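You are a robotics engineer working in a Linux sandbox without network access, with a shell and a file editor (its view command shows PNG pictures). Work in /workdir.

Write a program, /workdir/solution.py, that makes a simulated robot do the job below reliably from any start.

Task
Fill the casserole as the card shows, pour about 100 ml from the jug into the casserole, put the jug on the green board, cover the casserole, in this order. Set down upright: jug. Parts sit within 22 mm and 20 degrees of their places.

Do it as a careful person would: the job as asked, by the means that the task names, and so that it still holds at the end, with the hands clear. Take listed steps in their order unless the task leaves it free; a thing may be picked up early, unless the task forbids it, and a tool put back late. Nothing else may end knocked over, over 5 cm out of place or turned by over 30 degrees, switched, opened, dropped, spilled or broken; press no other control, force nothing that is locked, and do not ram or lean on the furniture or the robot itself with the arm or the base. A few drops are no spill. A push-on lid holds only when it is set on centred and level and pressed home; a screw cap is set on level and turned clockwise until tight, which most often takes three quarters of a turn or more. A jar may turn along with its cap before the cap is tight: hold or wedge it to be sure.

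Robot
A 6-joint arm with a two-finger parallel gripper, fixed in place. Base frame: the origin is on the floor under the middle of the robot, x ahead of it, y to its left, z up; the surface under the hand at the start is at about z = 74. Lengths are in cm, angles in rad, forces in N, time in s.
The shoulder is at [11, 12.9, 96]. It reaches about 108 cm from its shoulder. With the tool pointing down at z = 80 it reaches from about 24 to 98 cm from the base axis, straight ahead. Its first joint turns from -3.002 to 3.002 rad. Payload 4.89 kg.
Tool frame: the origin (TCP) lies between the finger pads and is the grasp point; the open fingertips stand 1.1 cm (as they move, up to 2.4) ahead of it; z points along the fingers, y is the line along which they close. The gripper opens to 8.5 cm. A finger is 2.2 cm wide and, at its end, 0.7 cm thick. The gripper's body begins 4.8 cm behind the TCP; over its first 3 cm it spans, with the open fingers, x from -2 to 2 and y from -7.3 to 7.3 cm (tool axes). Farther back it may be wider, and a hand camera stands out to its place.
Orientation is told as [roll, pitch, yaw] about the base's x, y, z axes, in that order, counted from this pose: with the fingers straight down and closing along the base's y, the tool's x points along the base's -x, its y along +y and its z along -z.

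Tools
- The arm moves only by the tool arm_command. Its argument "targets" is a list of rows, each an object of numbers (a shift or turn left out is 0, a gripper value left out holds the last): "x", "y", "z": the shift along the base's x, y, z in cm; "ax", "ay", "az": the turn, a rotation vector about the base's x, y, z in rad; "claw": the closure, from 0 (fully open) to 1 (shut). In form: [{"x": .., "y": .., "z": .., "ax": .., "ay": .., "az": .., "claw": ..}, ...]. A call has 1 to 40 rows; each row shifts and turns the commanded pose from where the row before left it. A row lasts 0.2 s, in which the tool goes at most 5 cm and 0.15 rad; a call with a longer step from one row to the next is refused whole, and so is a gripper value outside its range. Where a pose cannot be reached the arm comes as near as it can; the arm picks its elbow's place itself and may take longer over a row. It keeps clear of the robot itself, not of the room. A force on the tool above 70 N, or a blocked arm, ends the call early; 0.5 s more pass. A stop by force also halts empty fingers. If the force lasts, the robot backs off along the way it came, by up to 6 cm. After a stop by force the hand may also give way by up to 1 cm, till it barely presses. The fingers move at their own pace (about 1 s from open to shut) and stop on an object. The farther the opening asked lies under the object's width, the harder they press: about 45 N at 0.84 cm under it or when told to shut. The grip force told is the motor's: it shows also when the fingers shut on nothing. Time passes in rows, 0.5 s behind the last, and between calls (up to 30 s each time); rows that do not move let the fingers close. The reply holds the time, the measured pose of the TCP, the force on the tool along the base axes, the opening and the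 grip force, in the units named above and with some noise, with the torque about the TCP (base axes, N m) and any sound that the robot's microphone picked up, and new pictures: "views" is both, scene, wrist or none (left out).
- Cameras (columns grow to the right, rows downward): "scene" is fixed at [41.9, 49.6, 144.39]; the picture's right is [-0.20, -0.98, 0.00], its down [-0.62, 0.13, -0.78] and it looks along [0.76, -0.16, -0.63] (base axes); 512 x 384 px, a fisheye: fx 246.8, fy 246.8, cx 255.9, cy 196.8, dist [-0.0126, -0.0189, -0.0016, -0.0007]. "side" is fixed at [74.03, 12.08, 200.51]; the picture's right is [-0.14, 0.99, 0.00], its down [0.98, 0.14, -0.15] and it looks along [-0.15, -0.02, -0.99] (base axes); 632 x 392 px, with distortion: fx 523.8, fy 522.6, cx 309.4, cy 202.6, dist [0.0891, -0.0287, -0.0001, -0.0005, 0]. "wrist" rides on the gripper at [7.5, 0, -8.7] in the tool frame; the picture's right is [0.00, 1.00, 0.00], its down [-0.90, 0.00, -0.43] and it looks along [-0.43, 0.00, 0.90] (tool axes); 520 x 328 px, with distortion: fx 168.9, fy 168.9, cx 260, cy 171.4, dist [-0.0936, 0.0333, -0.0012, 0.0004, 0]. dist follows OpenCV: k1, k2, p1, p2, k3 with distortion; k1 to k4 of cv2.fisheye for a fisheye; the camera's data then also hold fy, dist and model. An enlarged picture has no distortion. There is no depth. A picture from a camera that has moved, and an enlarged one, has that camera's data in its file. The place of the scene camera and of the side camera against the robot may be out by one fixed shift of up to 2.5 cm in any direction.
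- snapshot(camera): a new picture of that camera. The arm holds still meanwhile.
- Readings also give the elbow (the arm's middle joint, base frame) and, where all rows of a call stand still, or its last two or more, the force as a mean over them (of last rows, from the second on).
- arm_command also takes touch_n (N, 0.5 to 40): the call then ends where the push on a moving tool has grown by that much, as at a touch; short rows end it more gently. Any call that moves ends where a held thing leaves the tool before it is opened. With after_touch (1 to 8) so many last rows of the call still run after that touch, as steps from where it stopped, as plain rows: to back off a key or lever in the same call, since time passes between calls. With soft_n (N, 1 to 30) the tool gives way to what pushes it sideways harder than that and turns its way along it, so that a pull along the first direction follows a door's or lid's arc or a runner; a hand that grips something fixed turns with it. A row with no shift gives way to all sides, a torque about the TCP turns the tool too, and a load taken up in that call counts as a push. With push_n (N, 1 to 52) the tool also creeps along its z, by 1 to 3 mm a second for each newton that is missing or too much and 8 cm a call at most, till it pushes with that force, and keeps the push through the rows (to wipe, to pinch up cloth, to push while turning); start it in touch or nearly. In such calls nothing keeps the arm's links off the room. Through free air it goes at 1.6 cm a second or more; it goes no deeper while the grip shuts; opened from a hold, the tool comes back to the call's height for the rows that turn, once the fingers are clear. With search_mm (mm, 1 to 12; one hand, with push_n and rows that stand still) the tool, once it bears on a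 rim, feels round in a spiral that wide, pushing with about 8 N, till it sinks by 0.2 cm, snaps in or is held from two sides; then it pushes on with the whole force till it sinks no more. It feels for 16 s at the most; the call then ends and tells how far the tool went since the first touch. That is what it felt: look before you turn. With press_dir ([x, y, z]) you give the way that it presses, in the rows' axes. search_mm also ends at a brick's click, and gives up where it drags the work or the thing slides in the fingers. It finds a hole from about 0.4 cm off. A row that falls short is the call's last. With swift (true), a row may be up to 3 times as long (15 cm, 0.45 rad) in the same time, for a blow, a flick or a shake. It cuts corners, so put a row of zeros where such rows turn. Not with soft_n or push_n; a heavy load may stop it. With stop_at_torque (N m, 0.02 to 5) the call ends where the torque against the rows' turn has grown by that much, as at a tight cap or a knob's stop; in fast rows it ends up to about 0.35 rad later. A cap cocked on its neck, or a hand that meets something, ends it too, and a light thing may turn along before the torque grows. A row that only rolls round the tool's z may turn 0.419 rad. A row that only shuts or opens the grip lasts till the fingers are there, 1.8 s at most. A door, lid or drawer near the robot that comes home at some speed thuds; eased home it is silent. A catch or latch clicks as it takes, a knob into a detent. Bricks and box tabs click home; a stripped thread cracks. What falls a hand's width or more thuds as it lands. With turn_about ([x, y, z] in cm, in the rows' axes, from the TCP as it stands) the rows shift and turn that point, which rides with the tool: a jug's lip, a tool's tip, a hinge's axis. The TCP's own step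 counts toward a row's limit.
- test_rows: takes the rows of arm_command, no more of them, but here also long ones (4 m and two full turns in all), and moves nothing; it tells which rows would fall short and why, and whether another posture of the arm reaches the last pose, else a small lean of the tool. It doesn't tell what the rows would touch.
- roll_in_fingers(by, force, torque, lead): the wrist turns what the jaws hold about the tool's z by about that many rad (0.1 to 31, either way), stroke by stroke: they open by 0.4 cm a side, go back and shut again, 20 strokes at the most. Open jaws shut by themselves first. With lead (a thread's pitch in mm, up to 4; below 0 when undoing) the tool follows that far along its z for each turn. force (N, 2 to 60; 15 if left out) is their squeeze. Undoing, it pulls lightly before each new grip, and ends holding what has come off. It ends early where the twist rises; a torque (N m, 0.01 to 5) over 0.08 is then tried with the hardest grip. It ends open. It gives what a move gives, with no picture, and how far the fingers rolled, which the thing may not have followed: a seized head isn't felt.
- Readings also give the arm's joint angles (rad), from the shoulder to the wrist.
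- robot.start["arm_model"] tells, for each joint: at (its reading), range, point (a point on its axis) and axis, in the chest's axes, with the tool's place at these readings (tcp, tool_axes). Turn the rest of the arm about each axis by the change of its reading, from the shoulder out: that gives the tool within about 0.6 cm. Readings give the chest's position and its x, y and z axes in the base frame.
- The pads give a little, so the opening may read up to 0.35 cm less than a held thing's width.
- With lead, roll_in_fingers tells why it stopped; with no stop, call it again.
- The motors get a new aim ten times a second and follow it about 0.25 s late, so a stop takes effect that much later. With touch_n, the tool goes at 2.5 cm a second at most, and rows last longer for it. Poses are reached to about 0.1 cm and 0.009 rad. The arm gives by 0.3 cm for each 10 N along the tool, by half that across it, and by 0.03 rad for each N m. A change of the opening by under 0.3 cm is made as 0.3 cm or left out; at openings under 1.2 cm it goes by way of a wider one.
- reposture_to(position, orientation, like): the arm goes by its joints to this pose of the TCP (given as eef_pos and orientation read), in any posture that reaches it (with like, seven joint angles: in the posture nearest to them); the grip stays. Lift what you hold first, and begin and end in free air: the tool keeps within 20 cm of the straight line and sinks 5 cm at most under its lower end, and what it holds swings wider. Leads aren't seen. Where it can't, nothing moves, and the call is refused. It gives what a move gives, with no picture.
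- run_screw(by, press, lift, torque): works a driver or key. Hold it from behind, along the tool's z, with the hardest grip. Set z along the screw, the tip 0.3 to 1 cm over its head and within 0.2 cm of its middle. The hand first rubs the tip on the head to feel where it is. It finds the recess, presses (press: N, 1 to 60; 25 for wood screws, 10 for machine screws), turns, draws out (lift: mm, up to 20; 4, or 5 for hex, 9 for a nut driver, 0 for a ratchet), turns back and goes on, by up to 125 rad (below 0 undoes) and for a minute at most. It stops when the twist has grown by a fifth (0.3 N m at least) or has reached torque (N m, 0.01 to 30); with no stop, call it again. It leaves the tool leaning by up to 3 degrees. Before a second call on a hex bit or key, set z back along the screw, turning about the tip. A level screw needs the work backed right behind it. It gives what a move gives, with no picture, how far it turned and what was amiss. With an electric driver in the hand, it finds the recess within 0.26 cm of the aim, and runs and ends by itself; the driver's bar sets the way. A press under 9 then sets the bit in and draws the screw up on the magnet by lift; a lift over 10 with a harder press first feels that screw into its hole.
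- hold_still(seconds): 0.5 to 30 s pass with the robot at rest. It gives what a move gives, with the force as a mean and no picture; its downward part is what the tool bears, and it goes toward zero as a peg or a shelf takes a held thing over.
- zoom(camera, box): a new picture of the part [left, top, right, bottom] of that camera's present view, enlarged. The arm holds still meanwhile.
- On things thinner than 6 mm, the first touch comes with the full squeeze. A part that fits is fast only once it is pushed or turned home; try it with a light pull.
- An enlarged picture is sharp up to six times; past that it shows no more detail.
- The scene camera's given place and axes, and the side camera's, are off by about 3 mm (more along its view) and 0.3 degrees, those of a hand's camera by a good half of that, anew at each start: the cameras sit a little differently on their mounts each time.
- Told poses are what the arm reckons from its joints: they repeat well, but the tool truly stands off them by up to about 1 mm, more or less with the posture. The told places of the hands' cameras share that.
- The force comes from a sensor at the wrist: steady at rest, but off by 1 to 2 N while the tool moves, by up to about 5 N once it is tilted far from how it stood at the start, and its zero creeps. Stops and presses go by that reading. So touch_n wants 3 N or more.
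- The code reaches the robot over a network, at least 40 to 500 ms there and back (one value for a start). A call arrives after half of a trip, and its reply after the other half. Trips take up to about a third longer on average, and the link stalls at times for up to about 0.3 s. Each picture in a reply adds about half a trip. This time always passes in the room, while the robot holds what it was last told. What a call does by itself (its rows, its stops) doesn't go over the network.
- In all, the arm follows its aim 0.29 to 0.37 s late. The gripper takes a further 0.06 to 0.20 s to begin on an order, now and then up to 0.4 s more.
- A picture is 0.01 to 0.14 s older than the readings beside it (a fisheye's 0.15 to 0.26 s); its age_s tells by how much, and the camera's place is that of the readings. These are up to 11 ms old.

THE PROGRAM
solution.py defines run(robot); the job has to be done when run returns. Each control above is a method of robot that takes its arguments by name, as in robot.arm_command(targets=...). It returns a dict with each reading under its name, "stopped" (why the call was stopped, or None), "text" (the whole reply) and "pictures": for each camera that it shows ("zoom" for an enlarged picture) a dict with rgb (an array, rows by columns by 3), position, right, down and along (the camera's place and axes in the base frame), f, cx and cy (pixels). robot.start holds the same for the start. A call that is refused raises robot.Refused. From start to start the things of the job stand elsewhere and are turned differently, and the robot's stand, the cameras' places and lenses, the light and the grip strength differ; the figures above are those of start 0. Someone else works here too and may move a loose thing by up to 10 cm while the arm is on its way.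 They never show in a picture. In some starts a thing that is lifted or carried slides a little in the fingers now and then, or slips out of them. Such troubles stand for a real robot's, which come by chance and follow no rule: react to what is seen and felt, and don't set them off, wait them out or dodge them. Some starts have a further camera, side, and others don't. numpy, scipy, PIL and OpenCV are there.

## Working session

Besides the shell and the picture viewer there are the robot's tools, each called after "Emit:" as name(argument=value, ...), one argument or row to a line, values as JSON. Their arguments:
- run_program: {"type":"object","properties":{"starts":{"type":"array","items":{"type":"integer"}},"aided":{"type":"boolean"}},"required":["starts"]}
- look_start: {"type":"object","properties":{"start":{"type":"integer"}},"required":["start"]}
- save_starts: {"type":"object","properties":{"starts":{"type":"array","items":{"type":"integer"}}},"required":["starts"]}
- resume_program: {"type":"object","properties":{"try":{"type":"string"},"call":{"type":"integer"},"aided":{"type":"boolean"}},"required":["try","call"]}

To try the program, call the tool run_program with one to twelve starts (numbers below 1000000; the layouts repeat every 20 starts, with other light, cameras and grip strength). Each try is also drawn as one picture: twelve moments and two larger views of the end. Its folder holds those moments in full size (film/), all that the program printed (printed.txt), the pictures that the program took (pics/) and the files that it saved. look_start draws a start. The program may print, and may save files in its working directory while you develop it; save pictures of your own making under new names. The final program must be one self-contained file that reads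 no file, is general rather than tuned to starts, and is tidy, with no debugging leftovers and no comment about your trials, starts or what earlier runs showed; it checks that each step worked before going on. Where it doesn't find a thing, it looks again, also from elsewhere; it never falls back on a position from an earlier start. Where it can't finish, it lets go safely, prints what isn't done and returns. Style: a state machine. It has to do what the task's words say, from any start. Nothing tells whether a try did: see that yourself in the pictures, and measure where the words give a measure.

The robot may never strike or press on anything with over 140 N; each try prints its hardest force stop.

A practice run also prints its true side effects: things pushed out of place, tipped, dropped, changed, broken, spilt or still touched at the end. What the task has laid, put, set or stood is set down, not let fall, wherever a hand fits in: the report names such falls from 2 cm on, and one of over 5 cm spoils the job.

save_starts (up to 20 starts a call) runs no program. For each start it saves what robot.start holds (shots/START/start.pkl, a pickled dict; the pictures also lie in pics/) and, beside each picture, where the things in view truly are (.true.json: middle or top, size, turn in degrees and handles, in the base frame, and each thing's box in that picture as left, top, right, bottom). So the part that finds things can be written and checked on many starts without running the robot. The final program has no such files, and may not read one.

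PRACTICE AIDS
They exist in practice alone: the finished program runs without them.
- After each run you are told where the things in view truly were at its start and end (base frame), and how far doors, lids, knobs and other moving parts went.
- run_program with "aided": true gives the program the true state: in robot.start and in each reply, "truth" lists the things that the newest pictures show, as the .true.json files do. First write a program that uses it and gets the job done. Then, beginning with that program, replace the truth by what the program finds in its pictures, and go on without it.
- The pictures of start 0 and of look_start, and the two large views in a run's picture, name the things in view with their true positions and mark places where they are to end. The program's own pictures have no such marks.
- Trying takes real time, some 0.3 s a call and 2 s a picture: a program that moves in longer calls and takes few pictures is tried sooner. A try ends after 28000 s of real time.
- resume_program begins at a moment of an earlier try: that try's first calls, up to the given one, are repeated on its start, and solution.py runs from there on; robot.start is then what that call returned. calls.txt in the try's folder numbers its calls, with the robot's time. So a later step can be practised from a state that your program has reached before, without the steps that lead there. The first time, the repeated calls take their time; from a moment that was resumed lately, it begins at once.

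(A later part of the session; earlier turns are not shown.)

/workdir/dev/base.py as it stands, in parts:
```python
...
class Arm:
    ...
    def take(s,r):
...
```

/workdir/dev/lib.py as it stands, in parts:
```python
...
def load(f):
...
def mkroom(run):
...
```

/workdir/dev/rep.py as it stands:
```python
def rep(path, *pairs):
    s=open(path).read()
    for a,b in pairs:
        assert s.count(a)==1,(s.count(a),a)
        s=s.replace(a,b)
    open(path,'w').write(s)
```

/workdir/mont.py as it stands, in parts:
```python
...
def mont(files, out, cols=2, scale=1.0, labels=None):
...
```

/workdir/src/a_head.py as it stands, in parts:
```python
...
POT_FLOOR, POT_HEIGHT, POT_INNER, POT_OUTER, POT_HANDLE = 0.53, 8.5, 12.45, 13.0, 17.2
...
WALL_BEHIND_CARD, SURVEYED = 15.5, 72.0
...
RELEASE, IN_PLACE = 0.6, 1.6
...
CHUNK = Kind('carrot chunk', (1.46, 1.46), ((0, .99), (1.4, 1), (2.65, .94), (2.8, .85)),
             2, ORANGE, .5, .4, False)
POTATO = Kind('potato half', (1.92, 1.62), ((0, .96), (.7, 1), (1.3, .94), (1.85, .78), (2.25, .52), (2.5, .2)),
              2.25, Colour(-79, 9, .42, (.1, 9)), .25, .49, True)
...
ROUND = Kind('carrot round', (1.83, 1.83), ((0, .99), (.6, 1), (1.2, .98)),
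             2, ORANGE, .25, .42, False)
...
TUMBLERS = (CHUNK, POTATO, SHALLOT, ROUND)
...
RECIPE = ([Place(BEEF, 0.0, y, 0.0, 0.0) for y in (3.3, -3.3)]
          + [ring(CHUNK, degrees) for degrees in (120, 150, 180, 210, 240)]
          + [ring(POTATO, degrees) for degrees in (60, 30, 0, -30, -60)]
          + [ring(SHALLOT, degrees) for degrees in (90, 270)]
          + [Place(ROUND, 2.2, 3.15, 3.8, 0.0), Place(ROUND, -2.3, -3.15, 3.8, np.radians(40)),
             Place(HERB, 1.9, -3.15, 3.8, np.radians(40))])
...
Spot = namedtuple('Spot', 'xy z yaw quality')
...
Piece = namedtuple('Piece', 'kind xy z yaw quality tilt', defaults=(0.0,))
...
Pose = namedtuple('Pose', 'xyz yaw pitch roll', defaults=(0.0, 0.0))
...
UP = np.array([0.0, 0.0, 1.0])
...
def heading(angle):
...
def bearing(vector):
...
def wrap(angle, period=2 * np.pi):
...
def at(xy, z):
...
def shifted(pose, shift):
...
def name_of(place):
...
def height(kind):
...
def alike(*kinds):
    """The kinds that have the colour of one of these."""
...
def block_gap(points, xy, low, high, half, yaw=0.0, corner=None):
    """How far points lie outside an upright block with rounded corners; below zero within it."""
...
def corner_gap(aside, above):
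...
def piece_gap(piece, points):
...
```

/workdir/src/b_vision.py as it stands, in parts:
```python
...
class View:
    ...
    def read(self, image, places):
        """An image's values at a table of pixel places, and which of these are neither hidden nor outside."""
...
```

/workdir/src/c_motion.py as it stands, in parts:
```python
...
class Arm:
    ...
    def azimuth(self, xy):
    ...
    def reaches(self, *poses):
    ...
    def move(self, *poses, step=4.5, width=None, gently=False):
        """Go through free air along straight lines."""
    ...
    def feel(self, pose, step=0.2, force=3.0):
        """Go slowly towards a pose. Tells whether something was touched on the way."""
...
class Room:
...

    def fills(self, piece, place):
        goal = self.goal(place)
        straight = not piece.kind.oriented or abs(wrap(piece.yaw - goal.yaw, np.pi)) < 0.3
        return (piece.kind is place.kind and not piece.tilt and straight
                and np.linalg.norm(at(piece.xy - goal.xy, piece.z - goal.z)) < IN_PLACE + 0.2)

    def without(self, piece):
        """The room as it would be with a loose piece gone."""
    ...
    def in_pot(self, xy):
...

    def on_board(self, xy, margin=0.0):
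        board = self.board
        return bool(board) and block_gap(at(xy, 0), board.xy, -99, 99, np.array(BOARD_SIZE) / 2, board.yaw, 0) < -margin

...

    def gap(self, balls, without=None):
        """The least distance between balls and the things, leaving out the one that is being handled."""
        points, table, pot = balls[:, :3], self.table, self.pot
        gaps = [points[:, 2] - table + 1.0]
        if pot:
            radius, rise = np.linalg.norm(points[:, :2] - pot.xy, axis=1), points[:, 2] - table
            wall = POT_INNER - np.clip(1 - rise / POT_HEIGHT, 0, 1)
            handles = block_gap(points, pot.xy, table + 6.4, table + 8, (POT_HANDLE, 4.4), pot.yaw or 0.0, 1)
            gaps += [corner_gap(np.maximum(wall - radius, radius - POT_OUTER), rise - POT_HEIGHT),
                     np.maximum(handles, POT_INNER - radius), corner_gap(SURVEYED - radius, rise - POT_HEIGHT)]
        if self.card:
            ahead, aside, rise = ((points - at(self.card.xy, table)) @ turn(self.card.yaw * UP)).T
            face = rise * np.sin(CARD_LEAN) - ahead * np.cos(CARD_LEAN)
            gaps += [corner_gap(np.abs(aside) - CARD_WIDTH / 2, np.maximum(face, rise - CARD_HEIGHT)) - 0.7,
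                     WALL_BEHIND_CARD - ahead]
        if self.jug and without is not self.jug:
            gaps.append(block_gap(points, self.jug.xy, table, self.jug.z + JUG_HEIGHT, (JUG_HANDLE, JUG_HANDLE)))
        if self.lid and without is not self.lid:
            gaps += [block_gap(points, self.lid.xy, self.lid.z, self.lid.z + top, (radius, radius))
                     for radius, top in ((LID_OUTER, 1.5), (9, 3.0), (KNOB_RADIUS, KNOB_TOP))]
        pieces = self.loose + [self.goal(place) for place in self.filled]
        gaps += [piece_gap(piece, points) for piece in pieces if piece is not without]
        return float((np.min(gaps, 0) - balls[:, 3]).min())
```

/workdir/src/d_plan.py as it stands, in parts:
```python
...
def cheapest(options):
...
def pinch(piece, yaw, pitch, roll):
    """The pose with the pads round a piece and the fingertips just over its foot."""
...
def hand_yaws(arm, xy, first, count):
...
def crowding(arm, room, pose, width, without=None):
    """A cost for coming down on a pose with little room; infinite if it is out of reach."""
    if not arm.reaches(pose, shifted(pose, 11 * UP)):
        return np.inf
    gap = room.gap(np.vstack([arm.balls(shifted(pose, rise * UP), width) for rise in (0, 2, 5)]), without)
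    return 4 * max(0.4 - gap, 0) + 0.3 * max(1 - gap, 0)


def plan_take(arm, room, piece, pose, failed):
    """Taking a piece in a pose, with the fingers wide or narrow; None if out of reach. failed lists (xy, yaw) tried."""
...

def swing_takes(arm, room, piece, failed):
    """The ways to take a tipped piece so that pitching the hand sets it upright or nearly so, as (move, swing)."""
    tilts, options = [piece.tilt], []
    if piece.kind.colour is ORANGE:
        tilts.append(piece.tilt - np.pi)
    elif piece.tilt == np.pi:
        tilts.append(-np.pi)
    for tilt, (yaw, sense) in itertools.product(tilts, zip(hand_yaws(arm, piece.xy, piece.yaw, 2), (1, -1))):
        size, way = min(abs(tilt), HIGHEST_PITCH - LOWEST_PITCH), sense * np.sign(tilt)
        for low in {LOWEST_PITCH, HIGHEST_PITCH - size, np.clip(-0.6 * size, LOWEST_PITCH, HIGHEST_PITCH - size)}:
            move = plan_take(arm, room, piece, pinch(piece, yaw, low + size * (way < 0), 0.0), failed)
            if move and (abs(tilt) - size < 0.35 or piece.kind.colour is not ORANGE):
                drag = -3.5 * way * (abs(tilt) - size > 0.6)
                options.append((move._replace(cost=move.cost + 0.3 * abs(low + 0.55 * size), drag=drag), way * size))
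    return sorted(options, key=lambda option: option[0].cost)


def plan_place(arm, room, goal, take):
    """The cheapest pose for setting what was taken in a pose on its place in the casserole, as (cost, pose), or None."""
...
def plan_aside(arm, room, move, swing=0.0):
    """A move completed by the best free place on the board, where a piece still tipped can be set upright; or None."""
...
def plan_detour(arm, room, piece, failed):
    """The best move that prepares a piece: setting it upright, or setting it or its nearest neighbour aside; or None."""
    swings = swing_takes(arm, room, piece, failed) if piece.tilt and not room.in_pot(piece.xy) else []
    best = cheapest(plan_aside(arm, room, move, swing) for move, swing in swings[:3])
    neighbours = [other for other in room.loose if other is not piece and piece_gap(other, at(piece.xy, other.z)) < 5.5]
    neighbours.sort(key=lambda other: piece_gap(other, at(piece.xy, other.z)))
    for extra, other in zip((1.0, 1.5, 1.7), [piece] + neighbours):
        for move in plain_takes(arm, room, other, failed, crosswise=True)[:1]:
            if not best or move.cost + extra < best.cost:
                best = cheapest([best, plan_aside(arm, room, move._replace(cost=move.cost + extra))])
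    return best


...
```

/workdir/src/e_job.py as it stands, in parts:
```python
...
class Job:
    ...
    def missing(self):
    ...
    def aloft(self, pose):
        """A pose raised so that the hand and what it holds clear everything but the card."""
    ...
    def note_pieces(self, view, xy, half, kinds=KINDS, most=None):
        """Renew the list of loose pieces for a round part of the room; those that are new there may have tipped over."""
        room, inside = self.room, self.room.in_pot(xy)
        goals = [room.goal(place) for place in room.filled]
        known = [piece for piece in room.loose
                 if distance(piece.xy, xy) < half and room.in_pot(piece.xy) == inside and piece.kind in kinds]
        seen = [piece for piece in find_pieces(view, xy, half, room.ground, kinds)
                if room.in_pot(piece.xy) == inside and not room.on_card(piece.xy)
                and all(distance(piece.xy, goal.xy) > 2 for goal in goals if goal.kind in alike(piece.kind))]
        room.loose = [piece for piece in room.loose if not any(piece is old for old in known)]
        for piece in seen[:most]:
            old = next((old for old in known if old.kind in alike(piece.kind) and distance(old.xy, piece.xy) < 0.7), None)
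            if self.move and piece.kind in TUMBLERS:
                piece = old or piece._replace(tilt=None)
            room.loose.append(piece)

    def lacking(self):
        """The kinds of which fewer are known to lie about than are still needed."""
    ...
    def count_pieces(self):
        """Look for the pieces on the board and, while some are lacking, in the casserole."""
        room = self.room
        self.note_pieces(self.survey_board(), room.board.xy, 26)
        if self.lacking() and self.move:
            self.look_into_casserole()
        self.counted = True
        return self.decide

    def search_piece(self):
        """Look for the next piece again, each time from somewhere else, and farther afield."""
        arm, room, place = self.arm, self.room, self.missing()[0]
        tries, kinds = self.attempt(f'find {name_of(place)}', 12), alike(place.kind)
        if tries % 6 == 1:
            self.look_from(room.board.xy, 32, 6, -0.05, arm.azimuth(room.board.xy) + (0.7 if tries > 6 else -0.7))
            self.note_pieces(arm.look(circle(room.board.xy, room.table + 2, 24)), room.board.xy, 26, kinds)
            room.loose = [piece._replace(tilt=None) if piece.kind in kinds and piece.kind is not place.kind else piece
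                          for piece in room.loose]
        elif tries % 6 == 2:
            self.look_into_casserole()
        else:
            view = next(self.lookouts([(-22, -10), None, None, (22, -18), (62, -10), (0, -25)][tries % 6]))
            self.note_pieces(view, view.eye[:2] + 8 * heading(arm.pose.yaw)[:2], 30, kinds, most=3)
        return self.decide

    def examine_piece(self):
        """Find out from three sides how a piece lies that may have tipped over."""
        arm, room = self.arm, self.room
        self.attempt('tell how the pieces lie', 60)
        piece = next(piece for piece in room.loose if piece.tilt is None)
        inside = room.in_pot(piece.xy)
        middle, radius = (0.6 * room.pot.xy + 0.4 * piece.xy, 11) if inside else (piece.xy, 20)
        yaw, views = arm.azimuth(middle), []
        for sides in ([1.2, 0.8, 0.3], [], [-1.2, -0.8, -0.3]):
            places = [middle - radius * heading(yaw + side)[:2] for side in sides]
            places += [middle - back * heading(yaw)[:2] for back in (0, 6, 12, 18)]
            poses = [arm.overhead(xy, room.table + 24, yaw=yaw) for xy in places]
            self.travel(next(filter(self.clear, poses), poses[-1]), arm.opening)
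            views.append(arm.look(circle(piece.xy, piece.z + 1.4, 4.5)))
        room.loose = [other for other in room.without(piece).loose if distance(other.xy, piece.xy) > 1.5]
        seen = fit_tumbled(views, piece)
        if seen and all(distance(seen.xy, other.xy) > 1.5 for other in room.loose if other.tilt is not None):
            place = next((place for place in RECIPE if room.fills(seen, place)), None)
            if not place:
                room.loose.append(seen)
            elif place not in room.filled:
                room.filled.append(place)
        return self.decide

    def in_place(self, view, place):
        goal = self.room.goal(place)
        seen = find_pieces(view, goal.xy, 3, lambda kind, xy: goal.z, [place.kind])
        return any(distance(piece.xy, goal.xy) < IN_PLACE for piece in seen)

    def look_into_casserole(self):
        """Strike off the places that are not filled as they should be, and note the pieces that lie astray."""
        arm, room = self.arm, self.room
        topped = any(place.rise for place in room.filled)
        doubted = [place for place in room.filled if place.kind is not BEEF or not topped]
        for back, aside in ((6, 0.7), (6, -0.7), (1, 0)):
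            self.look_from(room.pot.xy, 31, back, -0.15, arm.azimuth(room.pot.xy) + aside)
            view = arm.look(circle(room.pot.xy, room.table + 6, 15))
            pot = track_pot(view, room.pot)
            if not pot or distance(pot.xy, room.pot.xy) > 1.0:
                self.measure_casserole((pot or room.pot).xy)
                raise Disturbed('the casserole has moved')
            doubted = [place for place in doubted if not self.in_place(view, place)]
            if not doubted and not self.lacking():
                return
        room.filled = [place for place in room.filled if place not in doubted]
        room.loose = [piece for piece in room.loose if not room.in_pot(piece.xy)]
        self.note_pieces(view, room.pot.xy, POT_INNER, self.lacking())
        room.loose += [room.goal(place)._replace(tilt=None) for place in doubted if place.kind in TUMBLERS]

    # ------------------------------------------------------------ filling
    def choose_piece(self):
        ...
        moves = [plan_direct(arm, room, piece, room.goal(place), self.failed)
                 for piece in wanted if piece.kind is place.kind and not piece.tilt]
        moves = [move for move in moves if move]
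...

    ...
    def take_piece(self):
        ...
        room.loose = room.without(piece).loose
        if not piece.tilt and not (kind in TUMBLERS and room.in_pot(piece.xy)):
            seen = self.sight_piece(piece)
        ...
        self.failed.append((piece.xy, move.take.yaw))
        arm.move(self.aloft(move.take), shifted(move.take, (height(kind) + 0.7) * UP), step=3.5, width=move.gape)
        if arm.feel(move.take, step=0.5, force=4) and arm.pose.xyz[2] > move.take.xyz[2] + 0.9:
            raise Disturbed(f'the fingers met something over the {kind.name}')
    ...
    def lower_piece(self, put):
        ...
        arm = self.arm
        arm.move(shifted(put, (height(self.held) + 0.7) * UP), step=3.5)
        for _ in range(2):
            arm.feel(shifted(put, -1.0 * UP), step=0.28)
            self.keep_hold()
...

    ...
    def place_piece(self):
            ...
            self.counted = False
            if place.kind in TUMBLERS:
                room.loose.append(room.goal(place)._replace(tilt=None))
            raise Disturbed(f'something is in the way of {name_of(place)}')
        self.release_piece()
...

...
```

```bash
cd /workdir && grep -n "examine_piece" runs/023_start31/log.txt | grep pic | sed -n 1,9p | tr '\n' ';'; grep "examine_piece" runs/023_start32/log.txt | grep pic | sed -n 1,9p| tr '\n' ';'; grep "look_into" runs/023_start30/log.txt | head -4 | tr '\n' ';'
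```

```text
67:  70.8    pic 12 examine_piece;69:  73.1    pic 13 examine_piece;71:  75.3    pic 14 examine_piece;162: 165.4    pic 28 examine_piece;164: 167.6    pic 29 examine_piece;166: 169.9    pic 30 examine_piece;171: 173.7    pic 31 examine_piece;173: 175.5    pic 32 examine_piece;175: 177.4    pic 33 examine_piece; 298.8    pic 43 examine_piece; 300.6    pic 44 examine_piece; 302.4    pic 45 examine_piece; 364.7    pic 54 examine_piece; 366.5    pic 55 examine_piece; 368.3    pic 56 examine_piece; 397.4    pic 61 examine_piece; 399.3    pic 62 examine_piece; 401.1    pic 63 examine_piece; 501.1    pic 68 look_into_casserole; 507.2    pic 69 look_into_casserole; 509.9    pic 70 look_into_casserole; 518.8    pic 72 look_into_casserole;
```

```bash
cd /workdir && cat > /tmp/v.py <<'E'
exec(open('/workdir/dev/lib.py').read())
ims=[];lab=[]
for run,ii in (('023_start31',(31,32,33)),('023_start32',(54,55,56)),('023_start30',(68,69,70))):
    d=pickle.load(open(f'/workdir/runs/{run}/data.pkl','rb'))['log']
    for i in ii:
        im=d[i]['pic']['rgb'][...,::-1]; ims.append(cv2.resize(im,(440,int(440*im.shape[0]/im.shape[1])))); lab.append(run[4:]+' %d'%i)
mont(ims,'/workdir/v/a.png',3,1,labels=lab)
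E
python /tmp/v.py
```

```text
(no output)
```

View /workdir/v/a.png

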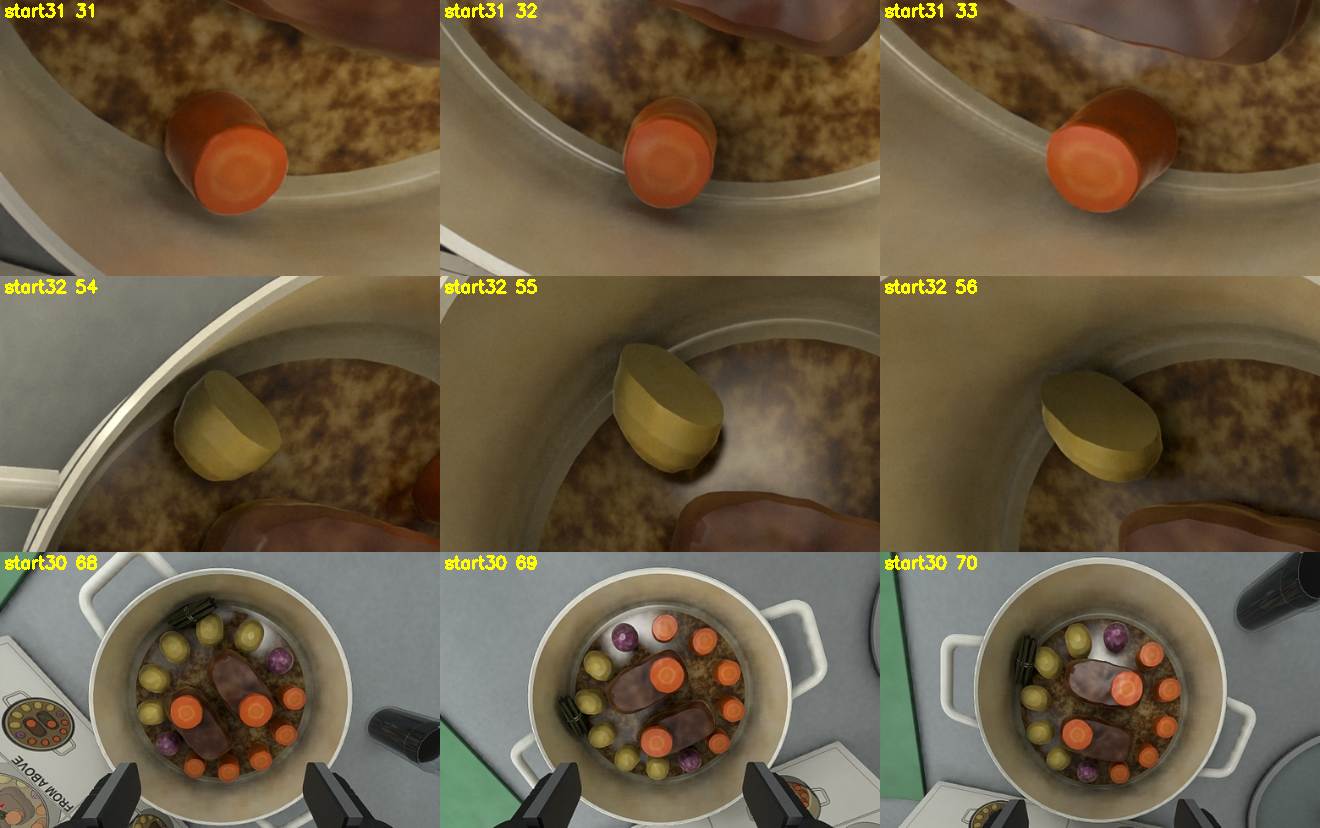

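```bash
cd /workdir && cat > dev/t25.py <<'E'
import glob,re,sys,collections
Q=collections.defaultdict(list); miss=[]
for f in sorted(glob.glob('/workdir/runs/'+sys.argv[1]+'/log.txt')):
    by=None; st=None
    for l in open(f):
        if 'STATE' in l: st=l.split()[-1]
        m=re.search(r'pic \d+ (\w+)',l)
        if m: by=m.group(1); n=l.split()[2]
        if 'find_pieces' in l and by in('check_piece','look_into_casserole','sight_piece'):
            m=re.search(r'-> \[([a-z ]+)\[.*? q([\d.]+)',l)
            if m: Q[by,m.group(1)].append(float(m.group(2)))
            else: miss.append((f.split('/')[-2],n,by,st))
import numpy as np
for k in sorted(Q): print(k,len(Q[k]),np.percentile(Q[k],[0,2,10,50]).round(2))
print(len(miss)); print(collections.Counter((m[0],m[2],m[3]) for m in miss))
E
python dev/t25.py '01[6-9]*'
```

```text
('check_piece', 'beef joint') 41 [0.68 0.68 0.7  0.76]
('check_piece', 'carrot chunk') 99 [0.5  0.53 0.61 0.75]
('check_piece', 'carrot round') 30 [0.67 0.77 0.86 0.92]
('check_piece', 'herb bundle') 15 [0.67 0.67 0.68 0.72]
('check_piece', 'potato half') 92 [0.75 0.76 0.81 0.88]
('check_piece', 'shallot') 32 [0.69 0.71 0.8  0.85]
('look_into_casserole', 'beef joint') 12 [0.64 0.65 0.67 0.72]
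('look_into_casserole', 'carrot chunk') 99 [0.46 0.48 0.57 0.66]
('look_into_casserole', 'carrot round') 31 [0.57 0.58 0.71 0.79]
('look_into_casserole', 'herb bundle') 15 [0.73 0.74 0.76 0.79]
('look_into_casserole', 'potato half') 92 [0.8  0.84 0.86 0.92]
('look_into_casserole', 'shallot') 32 [0.69 0.71 0.76 0.79]
('sight_piece', 'beef joint') 106 [0.64 0.68 0.8  0.9 ]
('sight_piece', 'carrot chunk') 118 [0.85 0.87 0.91 0.95]
('sight_piece', 'carrot round') 31 [0.74 0.85 0.95 0.98]
('sight_piece', 'herb bundle') 30 [0.66 0.66 0.67 0.72]
('sight_piece', 'potato half') 114 [0.45 0.94 0.99 1.  ]
('sight_piece', 'shallot') 34 [1. 1. 1. 1.]
1
Counter({('018_start4', 'look_into_casserole', 'count_pieces'): 1})
```

```bash
cd /workdir && cat > /tmp/p3.py <<'E'
exec(open('/workdir/dev/rep.py').read())
rep('/workdir/src/c_motion.py',
("""    def fills(self, piece, place):
        goal = self.goal(place)
        straight = not piece.kind.oriented or abs(wrap(piece.yaw - goal.yaw, np.pi)) < 0.3
        return (piece.kind is place.kind and not piece.tilt and straight
                and np.linalg.norm(at(piece.xy - goal.xy, piece.z - goal.z)) < IN_PLACE + 0.2)

""",""),
("""    def on_board(self""","""    def astray(self, piece):
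        \"\"\"Whether a loose piece is in the casserole, where it cannot be told how it lies.\"\"\"
        return piece.kind in TUMBLERS and self.in_pot(piece.xy)

    def on_board(self"""),
("""    def gap(self, balls, without=None):
        \"\"\"The least distance between balls and the things, leaving out the one that is being handled.\"\"\"
""","""    def gap(self, balls, without=None, pieces=True):
        \"\"\"The least distance between balls and the things, leaving out the one that is being handled.\"\"\"
"""),
("""            handles = block_gap(points, pot.xy, table + 6.4, table + 8, (POT_HANDLE, 4.4), pot.yaw or 0.0, 1)
            gaps += [corner_gap(np.maximum(wall - radius, radius - POT_OUTER), rise - POT_HEIGHT),
                     np.maximum(handles, POT_INNER - radius), corner_gap(SURVEYED - radius, rise - POT_HEIGHT)]
""","""            handles = block_gap(points, pot.xy, table + 6.4, table + 8, (POT_HANDLE, 4.4), pot.yaw or 0.0, 1)
            if self.in_pot(np.median(points, 0)):
                gaps.append(corner_gap(wall - radius, rise - POT_HEIGHT))
            else:
                gaps += [corner_gap(np.minimum(radius - POT_OUTER, SURVEYED - radius), rise - POT_HEIGHT), handles]
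"""),
("""        pieces = self.loose + [self.goal(place) for place in self.filled]
        gaps += [piece_gap(piece, points) for piece in pieces if piece is not without]
""","""        if pieces:
            placed = [self.goal(place) for place in self.filled]
            gaps += [piece_gap(piece, points) for piece in self.loose + placed if piece is not without]
"""))
rep('/workdir/src/d_plan.py',
("""    \"\"\"A cost for coming down on a pose with little room; infinite if it is out of reach.\"\"\"
    if not arm.reaches(pose, shifted(pose, 11 * UP)):
        return np.inf
    gap = room.gap(np.vstack([arm.balls(shifted(pose, rise * UP), width) for rise in (0, 2, 5)]), without)
""","""    \"\"\"A cost for coming down on a pose with little room; infinite if it is out of reach or a large thing is in the way.\"\"\"
    if not arm.reaches(pose, shifted(pose, 11 * UP)):
        return np.inf
    balls = np.vstack([arm.balls(shifted(pose, rise * UP), width) for rise in (0, 2, 5)])
    gap = room.gap(balls, without)
    if gap < -0.1 and room.gap(balls, without, pieces=False) < -0.1:
        return np.inf
"""),
("""def swing_takes(""","""def stray_takes(arm, room, piece, failed):
    \"\"\"The ways to take a piece out of the casserole, with the hand leaning away from the wall, cheapest first.\"\"\"
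    radial, moves = bearing(piece.xy - room.pot.xy), []
    for yaw, lean in itertools.product(hand_yaws(arm, piece.xy, radial, 12), (0, 0.15, 0.3)):
        pitch, roll = lean * np.cos(radial - yaw), lean * np.sin(radial - yaw)
        pose = shifted(pinch(piece, yaw, pitch, roll), -2 * pitch * heading(yaw))
        moves.append(plan_take(arm, room, piece, pose, failed))
    return sorted(filter(None, moves), key=itemgetter(0))


def swing_takes("""),
("""    swings = swing_takes(arm, room, piece, failed) if piece.tilt and not room.in_pot(piece.xy) else []
""","""    if room.astray(piece):
        return cheapest(plan_aside(arm, room, move) for move in stray_takes(arm, room, piece, failed)[:2])
    swings = swing_takes(arm, room, piece, failed) if piece.tilt else []
"""))
rep('/workdir/src/e_job.py',
("            if self.move and piece.kind in TUMBLERS:\n","            if self.move and piece.kind in TUMBLERS and not inside:\n"),
("""        \"\"\"Look for the pieces on the board and, while some are lacking, in the casserole.\"\"\"""",
 """        \"\"\"Look for the pieces on the board and, if some are lacking or one could not be placed, in the casserole.\"\"\""""),
("        if self.lacking() and self.move:\n","        if self.move and (self.lacking() or self.tries[f'place {name_of(self.missing()[0])}']):\n"),
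("""        inside = room.in_pot(piece.xy)
        middle, radius = (0.6 * room.pot.xy + 0.4 * piece.xy, 11) if inside else (piece.xy, 20)
        yaw, views = arm.azimuth(middle), []
""","""        yaw, views = arm.azimuth(piece.xy), []
"""),
("""            places = [middle - radius * heading(yaw + side)[:2] for side in sides]
            places += [middle - back * heading(yaw)[:2] for back in (0, 6, 12, 18)]
""","""            places = [piece.xy - 20 * heading(yaw + side)[:2] for side in sides]
            places += [piece.xy - back * heading(yaw)[:2] for back in (0, 6, 12, 18)]
"""),
("""            place = next((place for place in RECIPE if room.fills(seen, place)), None)
            if not place:
                room.loose.append(seen)
            elif place not in room.filled:
                room.filled.append(place)
""","""            room.loose.append(seen)
"""),
("lambda kind, xy: goal.z, [place.kind])","lambda kind, xy: goal.z, alike(place.kind))"),
("""        room.loose += [room.goal(place)._replace(tilt=None) for place in doubted if place.kind in TUMBLERS]
""",""),
("for piece in wanted if piece.kind is place.kind and not piece.tilt]","for piece in wanted if piece.kind is place.kind and not piece.tilt and not room.astray(piece)]"),
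("        if not piece.tilt and not (kind in TUMBLERS and room.in_pot(piece.xy)):","        if not piece.tilt and not room.astray(piece):"),
("""        arm.move(self.aloft(move.take), shifted(move.take, (height(kind) + 0.7) * UP), step=3.5, width=move.gape)
""","""        arm.move(self.aloft(move.take), width=move.gape)
"""),
("""        arm.move(shifted(put, (height(self.held) + 0.7) * UP), step=3.5)
        for _ in range(2):
""","""        arm.feel(shifted(put, 2.0 * UP), step=0.5, force=4)
        for _ in range(2):
"""),
("""            if place.kind in TUMBLERS:
                room.loose.append(room.goal(place)._replace(tilt=None))
""",""),
("""            room.loose = [piece._replace(tilt=None) if piece.kind in kinds and piece.kind is not place.kind else piece
                          for piece in room.loose]
""","""            doubted = [kind for kind in kinds if kind is not place.kind]
            room.loose = [piece._replace(tilt=None) if piece.kind in doubted else piece for piece in room.loose]
"""))
E
python /tmp/p3.py && cat > dev/t26.py <<'E'
exec(open('/workdir/dev/lib.py').read())
for run,kind,xy,nf,pot in (('023_start26',CHUNK,(65.19,6.57),5,(70.2,15.5,-89)),('023_start31',ROUND,(74.2,19.66),2,(64,19.6,-93)),('023_start32',POTATO,(60.76,-41.45),10,(70.5,-42.7,-138)),('023_start33',POTATO,(59.57,16.18),10,(69.2,18.7,-89))):
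    arm,room=mkroom(run); room.pot=Spot(np.array(pot[:2]),74,np.radians(pot[2]),1); room.filled=RECIPE[:nf]
    p=Piece(kind,np.array(xy),74.55,1.,1); room.loose=[p]; t=time.time()
    m=plan_detour(arm,room,p,[])
    print(run,m and (round(m.cost,2),m.take.xyz,np.degrees(m.take[1:]),m.gape,room.gap(arm.balls(m.take,m.gape),p)),'radial',np.degrees(bearing(p.xy-room.pot.xy)),time.time()-t)
    n=[]
    for a in range(0,360,15):
        p=Piece(kind,room.pot.xy+(11.6-kind.half[1])*heading(np.radians(a))[:2],74.55,1.,1); room.filled=RECIPE[:2]
        ms=stray_takes(arm,room,p,[]); n.append(round(ms[0].cost,1) if ms else None)
    print(*n)
    room.filled=[]
    for i,pl in enumerate(RECIPE):
        r=plan_place(arm,room,room.goal(pl),Pose(UP,0.)); print('%.1f'%r[0] if r else None,end=' '); room.filled.append(pl)
    print()
E
python dev/t26.py
```

```text
023_start26 (np.float64(0.28), array([65.7 ,  7.49, 77.6 ]), array([ 60.71, -17.19,  -0.  ]), 4.72, 0.5548475379777266) radial -119.29374275015499 0.9137790203094482
0.1 0.1 0.1 0.2 0.2 0.2 0.3 0.3 0.3 0.3 0.2 0.2 0.1 0.1 0.4 7.6 0.2 8.3 0.6 0.3 0.3 0.2 0.2 0.2
0.1 1.8 0.0 0.6 0.7 0.6 0.6 0.1 1.9 1.9 1.9 1.9 1.5 1.5 0.5 0.5 0.8 
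023_start31 (np.float64(0.19), array([73.17, 19.65, 77.28]), array([ 0.34, 17.19,  0.  ]), 5.46, 0.5027700724652263) radial 0.33703010985780035 0.6176483631134033
0.1 4.5 1.0 0.1 0.1 0.2 0.2 0.2 0.3 0.2 0.2 0.1 0.1 0.0 0.1 0.1 0.2 0.2 0.2 0.2 0.2 0.2 0.7 4.6
0.1 1.8 0.6 0.6 0.6 0.6 0.6 0.1 1.9 1.9 1.9 1.9 4.1 1.5 0.5 0.5 0.8 
023_start32 (np.float64(0.11), array([ 61.8 , -41.58,  77.32]), array([ -7.31, -17.19,  -0.  ]), 5.64, 0.883885384639267) radial 172.68682084803223 1.1316754817962646
0.2 0.2 0.2 0.3 0.3 0.3 0.2 0.2 0.2 0.2 7.0 3.6 3.3 7.0 0.3 0.3 0.3 0.2 0.2 0.2 0.1 0.1 0.1 0.1
0.1 1.7 0.0 0.6 0.6 0.7 0.6 0.1 1.9 1.9 7.0 7.9 1.5 1.6 0.5 0.5 0.8 
023_start33 (np.float64(0.08), array([60.58, 16.44, 77.32]), array([ 14.66, -17.19,  -0.  ]), 5.64, 0.7473681249739844) radial -165.3355385115889 0.8018460273742676
0.1 0.1 0.1 0.1 0.2 0.2 0.3 0.3 0.3 0.3 0.2 3.7 7.7 0.1 7.7 1.7 0.2 0.2 0.3 0.3 0.3 0.2 0.2 0.2
0.1 1.8 0.0 0.6 0.7 0.6 0.6 0.1 1.9 1.9 1.9 7.6 1.5 7.4 0.5 0.5 0.8 
```

```bash
cd /workdir && ls && wc -l src/*.py && cat mk.sh && cat src/a_head.py
```

```text
__pycache__
dev
mk.sh
mont.py
pics
runs
shots
solution.py
src
src_v1
start0
v
  210 src/a_head.py
  506 src/b_vision.py
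  227 src/c_motion.py
  198 src/d_plan.py
  675 src/e_job.py
 1816 total
#!/bin/bash
# mk.sh [final | extra dev file]
cd /workdir
if [ "$1" = final ]; then cat src/*.py > solution.py; else cat src/*.py dev/tail.py $1 > solution.py; fi
python -m py_compile solution.py && wc -l solution.py
"""Fill the casserole as the card shows, pour in 100 ml, put the jug on the board and put the lid on.

A state machine that works from the hand's camera, the wrist force and the grip width.
Lengths are in cm, angles in rad, volumes in ml.
"""
import copy
import itertools
from collections import Counter, namedtuple
from operator import itemgetter

import cv2
import numpy as np
from scipy.ndimage import gaussian_filter1d
from scipy.optimize import least_squares
from scipy.spatial.transform import Rotation

# ---------------------------------------------------------------- the things and the recipe

TABLE_GUESS = 74.0
BOARD_SIZE, BOARD_TOP = (31.5, 25.0), 0.8
POT_FLOOR, POT_HEIGHT, POT_INNER, POT_OUTER, POT_HANDLE = 0.53, 8.5, 12.45, 13.0, 17.2
CARD_WIDTH, CARD_HEIGHT, CARD_LEAN = 42.0, 29.7, np.radians(30)
WALL_BEHIND_CARD, SURVEYED = 15.5, 72.0
LID_OUTER, LID_INNER, LID_RING, LID_SKIRT = 13.1, 12.0, 1.05, 0.6
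KNOB_RADIUS, KNOB_UNDER, KNOB_TOP = 2.0, 4.5, 5.7
JUG_OUTER, JUG_BORE, JUG_FLOOR, JUG_HEIGHT, JUG_SPOUT, JUG_HANDLE = 2.75, 2.43, 0.5, 9.0, 3.5, 5.35
POUR_ML, MOST_TILT = 100.0, np.radians(92)
JUG_GRIP = 5.6
RELEASE, IN_PLACE = 0.6, 1.6

# A colour against the table's grey: hue and its spread (degrees), least chroma, range of chroma times brightness.
Colour = namedtuple('Colour', 'hue spread chroma vivid', defaults=((-1, 9),))
GREEN, WARM = Colour(-139, 17, .24), Colour(-58, 40, .13)
ORANGE = Colour(-39, 17, .52, (.22, 9))

# half: half length and width; profile: (height, scale) of its sections; square: their superellipse power;
# tips: the fingertips' height over its foot when it is taken; squeeze: how far under its width the grip is set.
Kind = namedtuple('Kind', 'name half profile square colour tips squeeze oriented')
BEEF = Kind('beef joint', (5.0, 2.5), ((0, .9), (.9, 1), (2.8, 1), (3.8, .86)),
            3.6, Colour(-27, 21, .15, (.02, .4)), 1.2, .6, True)
CHUNK = Kind('carrot chunk', (1.46, 1.46), ((0, .99), (1.4, 1), (2.65, .94), (2.8, .85)),
             2, ORANGE, .5, .4, False)
POTATO = Kind('potato half', (1.92, 1.62), ((0, .96), (.7, 1), (1.3, .94), (1.85, .78), (2.25, .52), (2.5, .2)),
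              2.25, Colour(-79, 9, .42, (.1, 9)), .25, .49, True)
SHALLOT = Kind('shallot', (1.53, 1.53), ((0, .62), (.3, .84), (.8, .98), (1.4, 1), (2, .87), (2.5, .7), (3.2, .2)),
               2, Colour(26, 25, .28, (.02, 9)), .5, .43, False)
ROUND = Kind('carrot round', (1.83, 1.83), ((0, .99), (.6, 1), (1.2, .98)),
             2, ORANGE, .25, .42, False)
HERB = Kind('herb bundle', (3.2, .85), ((0, .9), (.9, 1)),
            3, Colour(-99, 13, .25, (.02, 9)), .25, .35, True)
KINDS = (BEEF, CHUNK, POTATO, SHALLOT, ROUND, HERB)
TUMBLERS = (CHUNK, POTATO, SHALLOT, ROUND)

# A place in the casserole as the card's plan has it: x to the right handle, y towards the card.
Place = namedtuple('Place', 'kind x y rise yaw')


def ring(kind, degrees):
    angle = np.radians(degrees)
    return Place(kind, 8.9 * np.cos(angle), 8.9 * np.sin(angle), 0.0, angle)


RECIPE = ([Place(BEEF, 0.0, y, 0.0, 0.0) for y in (3.3, -3.3)]
          + [ring(CHUNK, degrees) for degrees in (120, 150, 180, 210, 240)]
          + [ring(POTATO, degrees) for degrees in (60, 30, 0, -30, -60)]
          + [ring(SHALLOT, degrees) for degrees in (90, 270)]
          + [Place(ROUND, 2.2, 3.15, 3.8, 0.0), Place(ROUND, -2.3, -3.15, 3.8, np.radians(40)),
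             Place(HERB, 1.9, -3.15, 3.8, np.radians(40))])

# A thing as it was seen: where it stands, the height of its foot, its turn and how well it was seen (0 to 1).
Spot = namedtuple('Spot', 'xy z yaw quality')
# A piece that has tipped over has its top tilted towards its yaw; the tilt is None until it has been examined.
Piece = namedtuple('Piece', 'kind xy z yaw quality tilt', defaults=(0.0,))
# The TCP's place and the hand's heading; with the fingers down, pitch tips them forward and roll to the left.
Pose = namedtuple('Pose', 'xyz yaw pitch roll', defaults=(0.0, 0.0))


class Unfinished(Exception):
    """A step cannot be completed."""


class Disturbed(Exception):
    """A step did not go as planned; the job takes stock and tries again."""


# ---------------------------------------------------------------- geometry

UP = np.array([0.0, 0.0, 1.0])
FINGERS_DOWN = np.diag([-1.0, 1.0, -1.0])


def turn(vector):
    return Rotation.from_rotvec(vector).as_matrix()


def heading(angle):
    return np.array([np.cos(angle), np.sin(angle), 0.0])


def bearing(vector):
    return float(np.arctan2(vector[1], vector[0]))


def wrap(angle, period=2 * np.pi):
    return (angle + period / 2) % period - period / 2


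def at(xy, z):
    return np.array([xy[0], xy[1], z], float)


def distance(a, b):
    return float(np.hypot(a[0] - b[0], a[1] - b[1]))


def tool_axes(pose):
    return Rotation.from_euler('ZXY', [pose.yaw, pose.roll, -pose.pitch]).as_matrix() @ FINGERS_DOWN


def shifted(pose, shift):
    return pose._replace(xyz=pose.xyz + shift)


def between(first, last, part):
    return Pose(*[a + (b - a) * part for a, b in zip(first, last)])


def circle(xy, z, radius, count=48):
    angle = np.linspace(0, 2 * np.pi, count, endpoint=False)
    return np.c_[xy[0] + radius * np.cos(angle), xy[1] + radius * np.sin(angle), np.full(count, z)]


def name_of(place):
    return f'the {place.kind.name} for place {RECIPE.index(place) + 1}'


def height(kind):
    return kind.profile[-1][0]


def alike(*kinds):
    """The kinds that have the colour of one of these."""
    return [other for other in KINDS if any(other.colour == kind.colour for kind in kinds)]


def piece_points(kind, xy, z, yaw, size=1.0):
    """Points on the surface of a piece that stands upright."""
    unit = circle((0, 0), 0, 1, 32)[:, :2]
    section = np.sign(unit) * np.abs(unit) ** (2 / kind.square) * kind.half
    points = np.vstack([np.c_[section * scale, np.full(len(section), rise)] for rise, scale in kind.profile])
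    return size * points @ turn(yaw * UP).T + at(xy, z)


def block_gap(points, xy, low, high, half, yaw=0.0, corner=None):
    """How far points lie outside an upright block with rounded corners; below zero within it."""
    corner = half[1] if corner is None else corner
    flat = np.abs((points[..., :2] - xy) @ turn(yaw * UP)[:2, :2]) - np.array(half) + corner
    aside = np.linalg.norm(np.maximum(flat, 0), axis=-1) + np.minimum(flat.max(-1), 0) - corner
    return corner_gap(aside, np.maximum(low - points[..., 2], points[..., 2] - high))


def corner_gap(aside, above):
    return np.hypot(np.maximum(aside, 0), np.maximum(above, 0)) + np.minimum(np.maximum(aside, above), 0)


def piece_gap(piece, points):
    kind = piece.kind
    return block_gap(points, piece.xy, piece.z, piece.z + height(kind), kind.half, piece.yaw, min(kind.half[1], 1.9))


def card_corners(xy, z, yaw):
    """The card's corners, from the middle of its lower edge and the direction in which it is read."""
    across = heading(yaw + np.pi / 2) * CARD_WIDTH / 2
    rise = CARD_HEIGHT * (heading(yaw) * np.sin(CARD_LEAN) + UP * np.cos(CARD_LEAN))
    return at(xy, z) + np.array([across, -across, rise - across, rise + across])


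def fingertip(width):
    """How far the fingertips stand ahead of the TCP; they swing forward as they close."""
    return 1.1 + 0.925 * (np.sqrt(5.715 ** 2 - (width / 2 - 0.49) ** 2) - 4.304)


def finger_balls(width):
    """One finger as balls (x, y, z, radius) in the tool frame."""
    half, tip = width / 2, fingertip(width)
    pad = [(x, half + .35, tip - back, .35) for x in (-.75, 0, .75) for back in (.35, 1.2, 2.2, 3.3)]
    links = [(0, half + .7, tip - 1.9, .55), (0, half + .9, tip - 3.4, .7), (0, 4.6 + .15 * width, -8.2, 1.1)]
    for x in (-.7, .7):
        links += [(x, half + .9, tip - 4.6, .8), (x, half + 2.3, tip - 5.2, .8), (x, half + 2.5, tip - 7, .8)]
    return np.array(pad + links)


def hand_balls(width):
    """The whole hand with its camera and the wrist as balls in the tool frame."""
    finger = finger_balls(width)
    body = [(0, 0, -9.8, 3.8), (0, 0, -13, 4), (0, 0, -18, 4.6), (0, 0, -24, 5.5), (7.8, 0, -9.6, 2.5)]
    return np.vstack([finger, finger * [1, -1, 1, 1], body])


def jug_holds(tilt):
    """How much stays in the jug at a tilt."""
    across = np.linspace(-1, 1, 201)
    depths = np.maximum(JUG_HEIGHT - JUG_FLOOR - (across + 1) * JUG_BORE * np.tan(min(tilt, 1.57)), 0)
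    return np.pi * JUG_BORE ** 2 * np.average(depths, weights=np.sqrt(1 - across ** 2))


def tilt_for(ml):
    """The tilt at which so much stays in the jug."""
    tilts = np.linspace(np.pi / 2, 0, 181)
    return MOST_TILT if ml < 1 else float(np.interp(ml, [jug_holds(tilt) for tilt in tilts], tilts))
```

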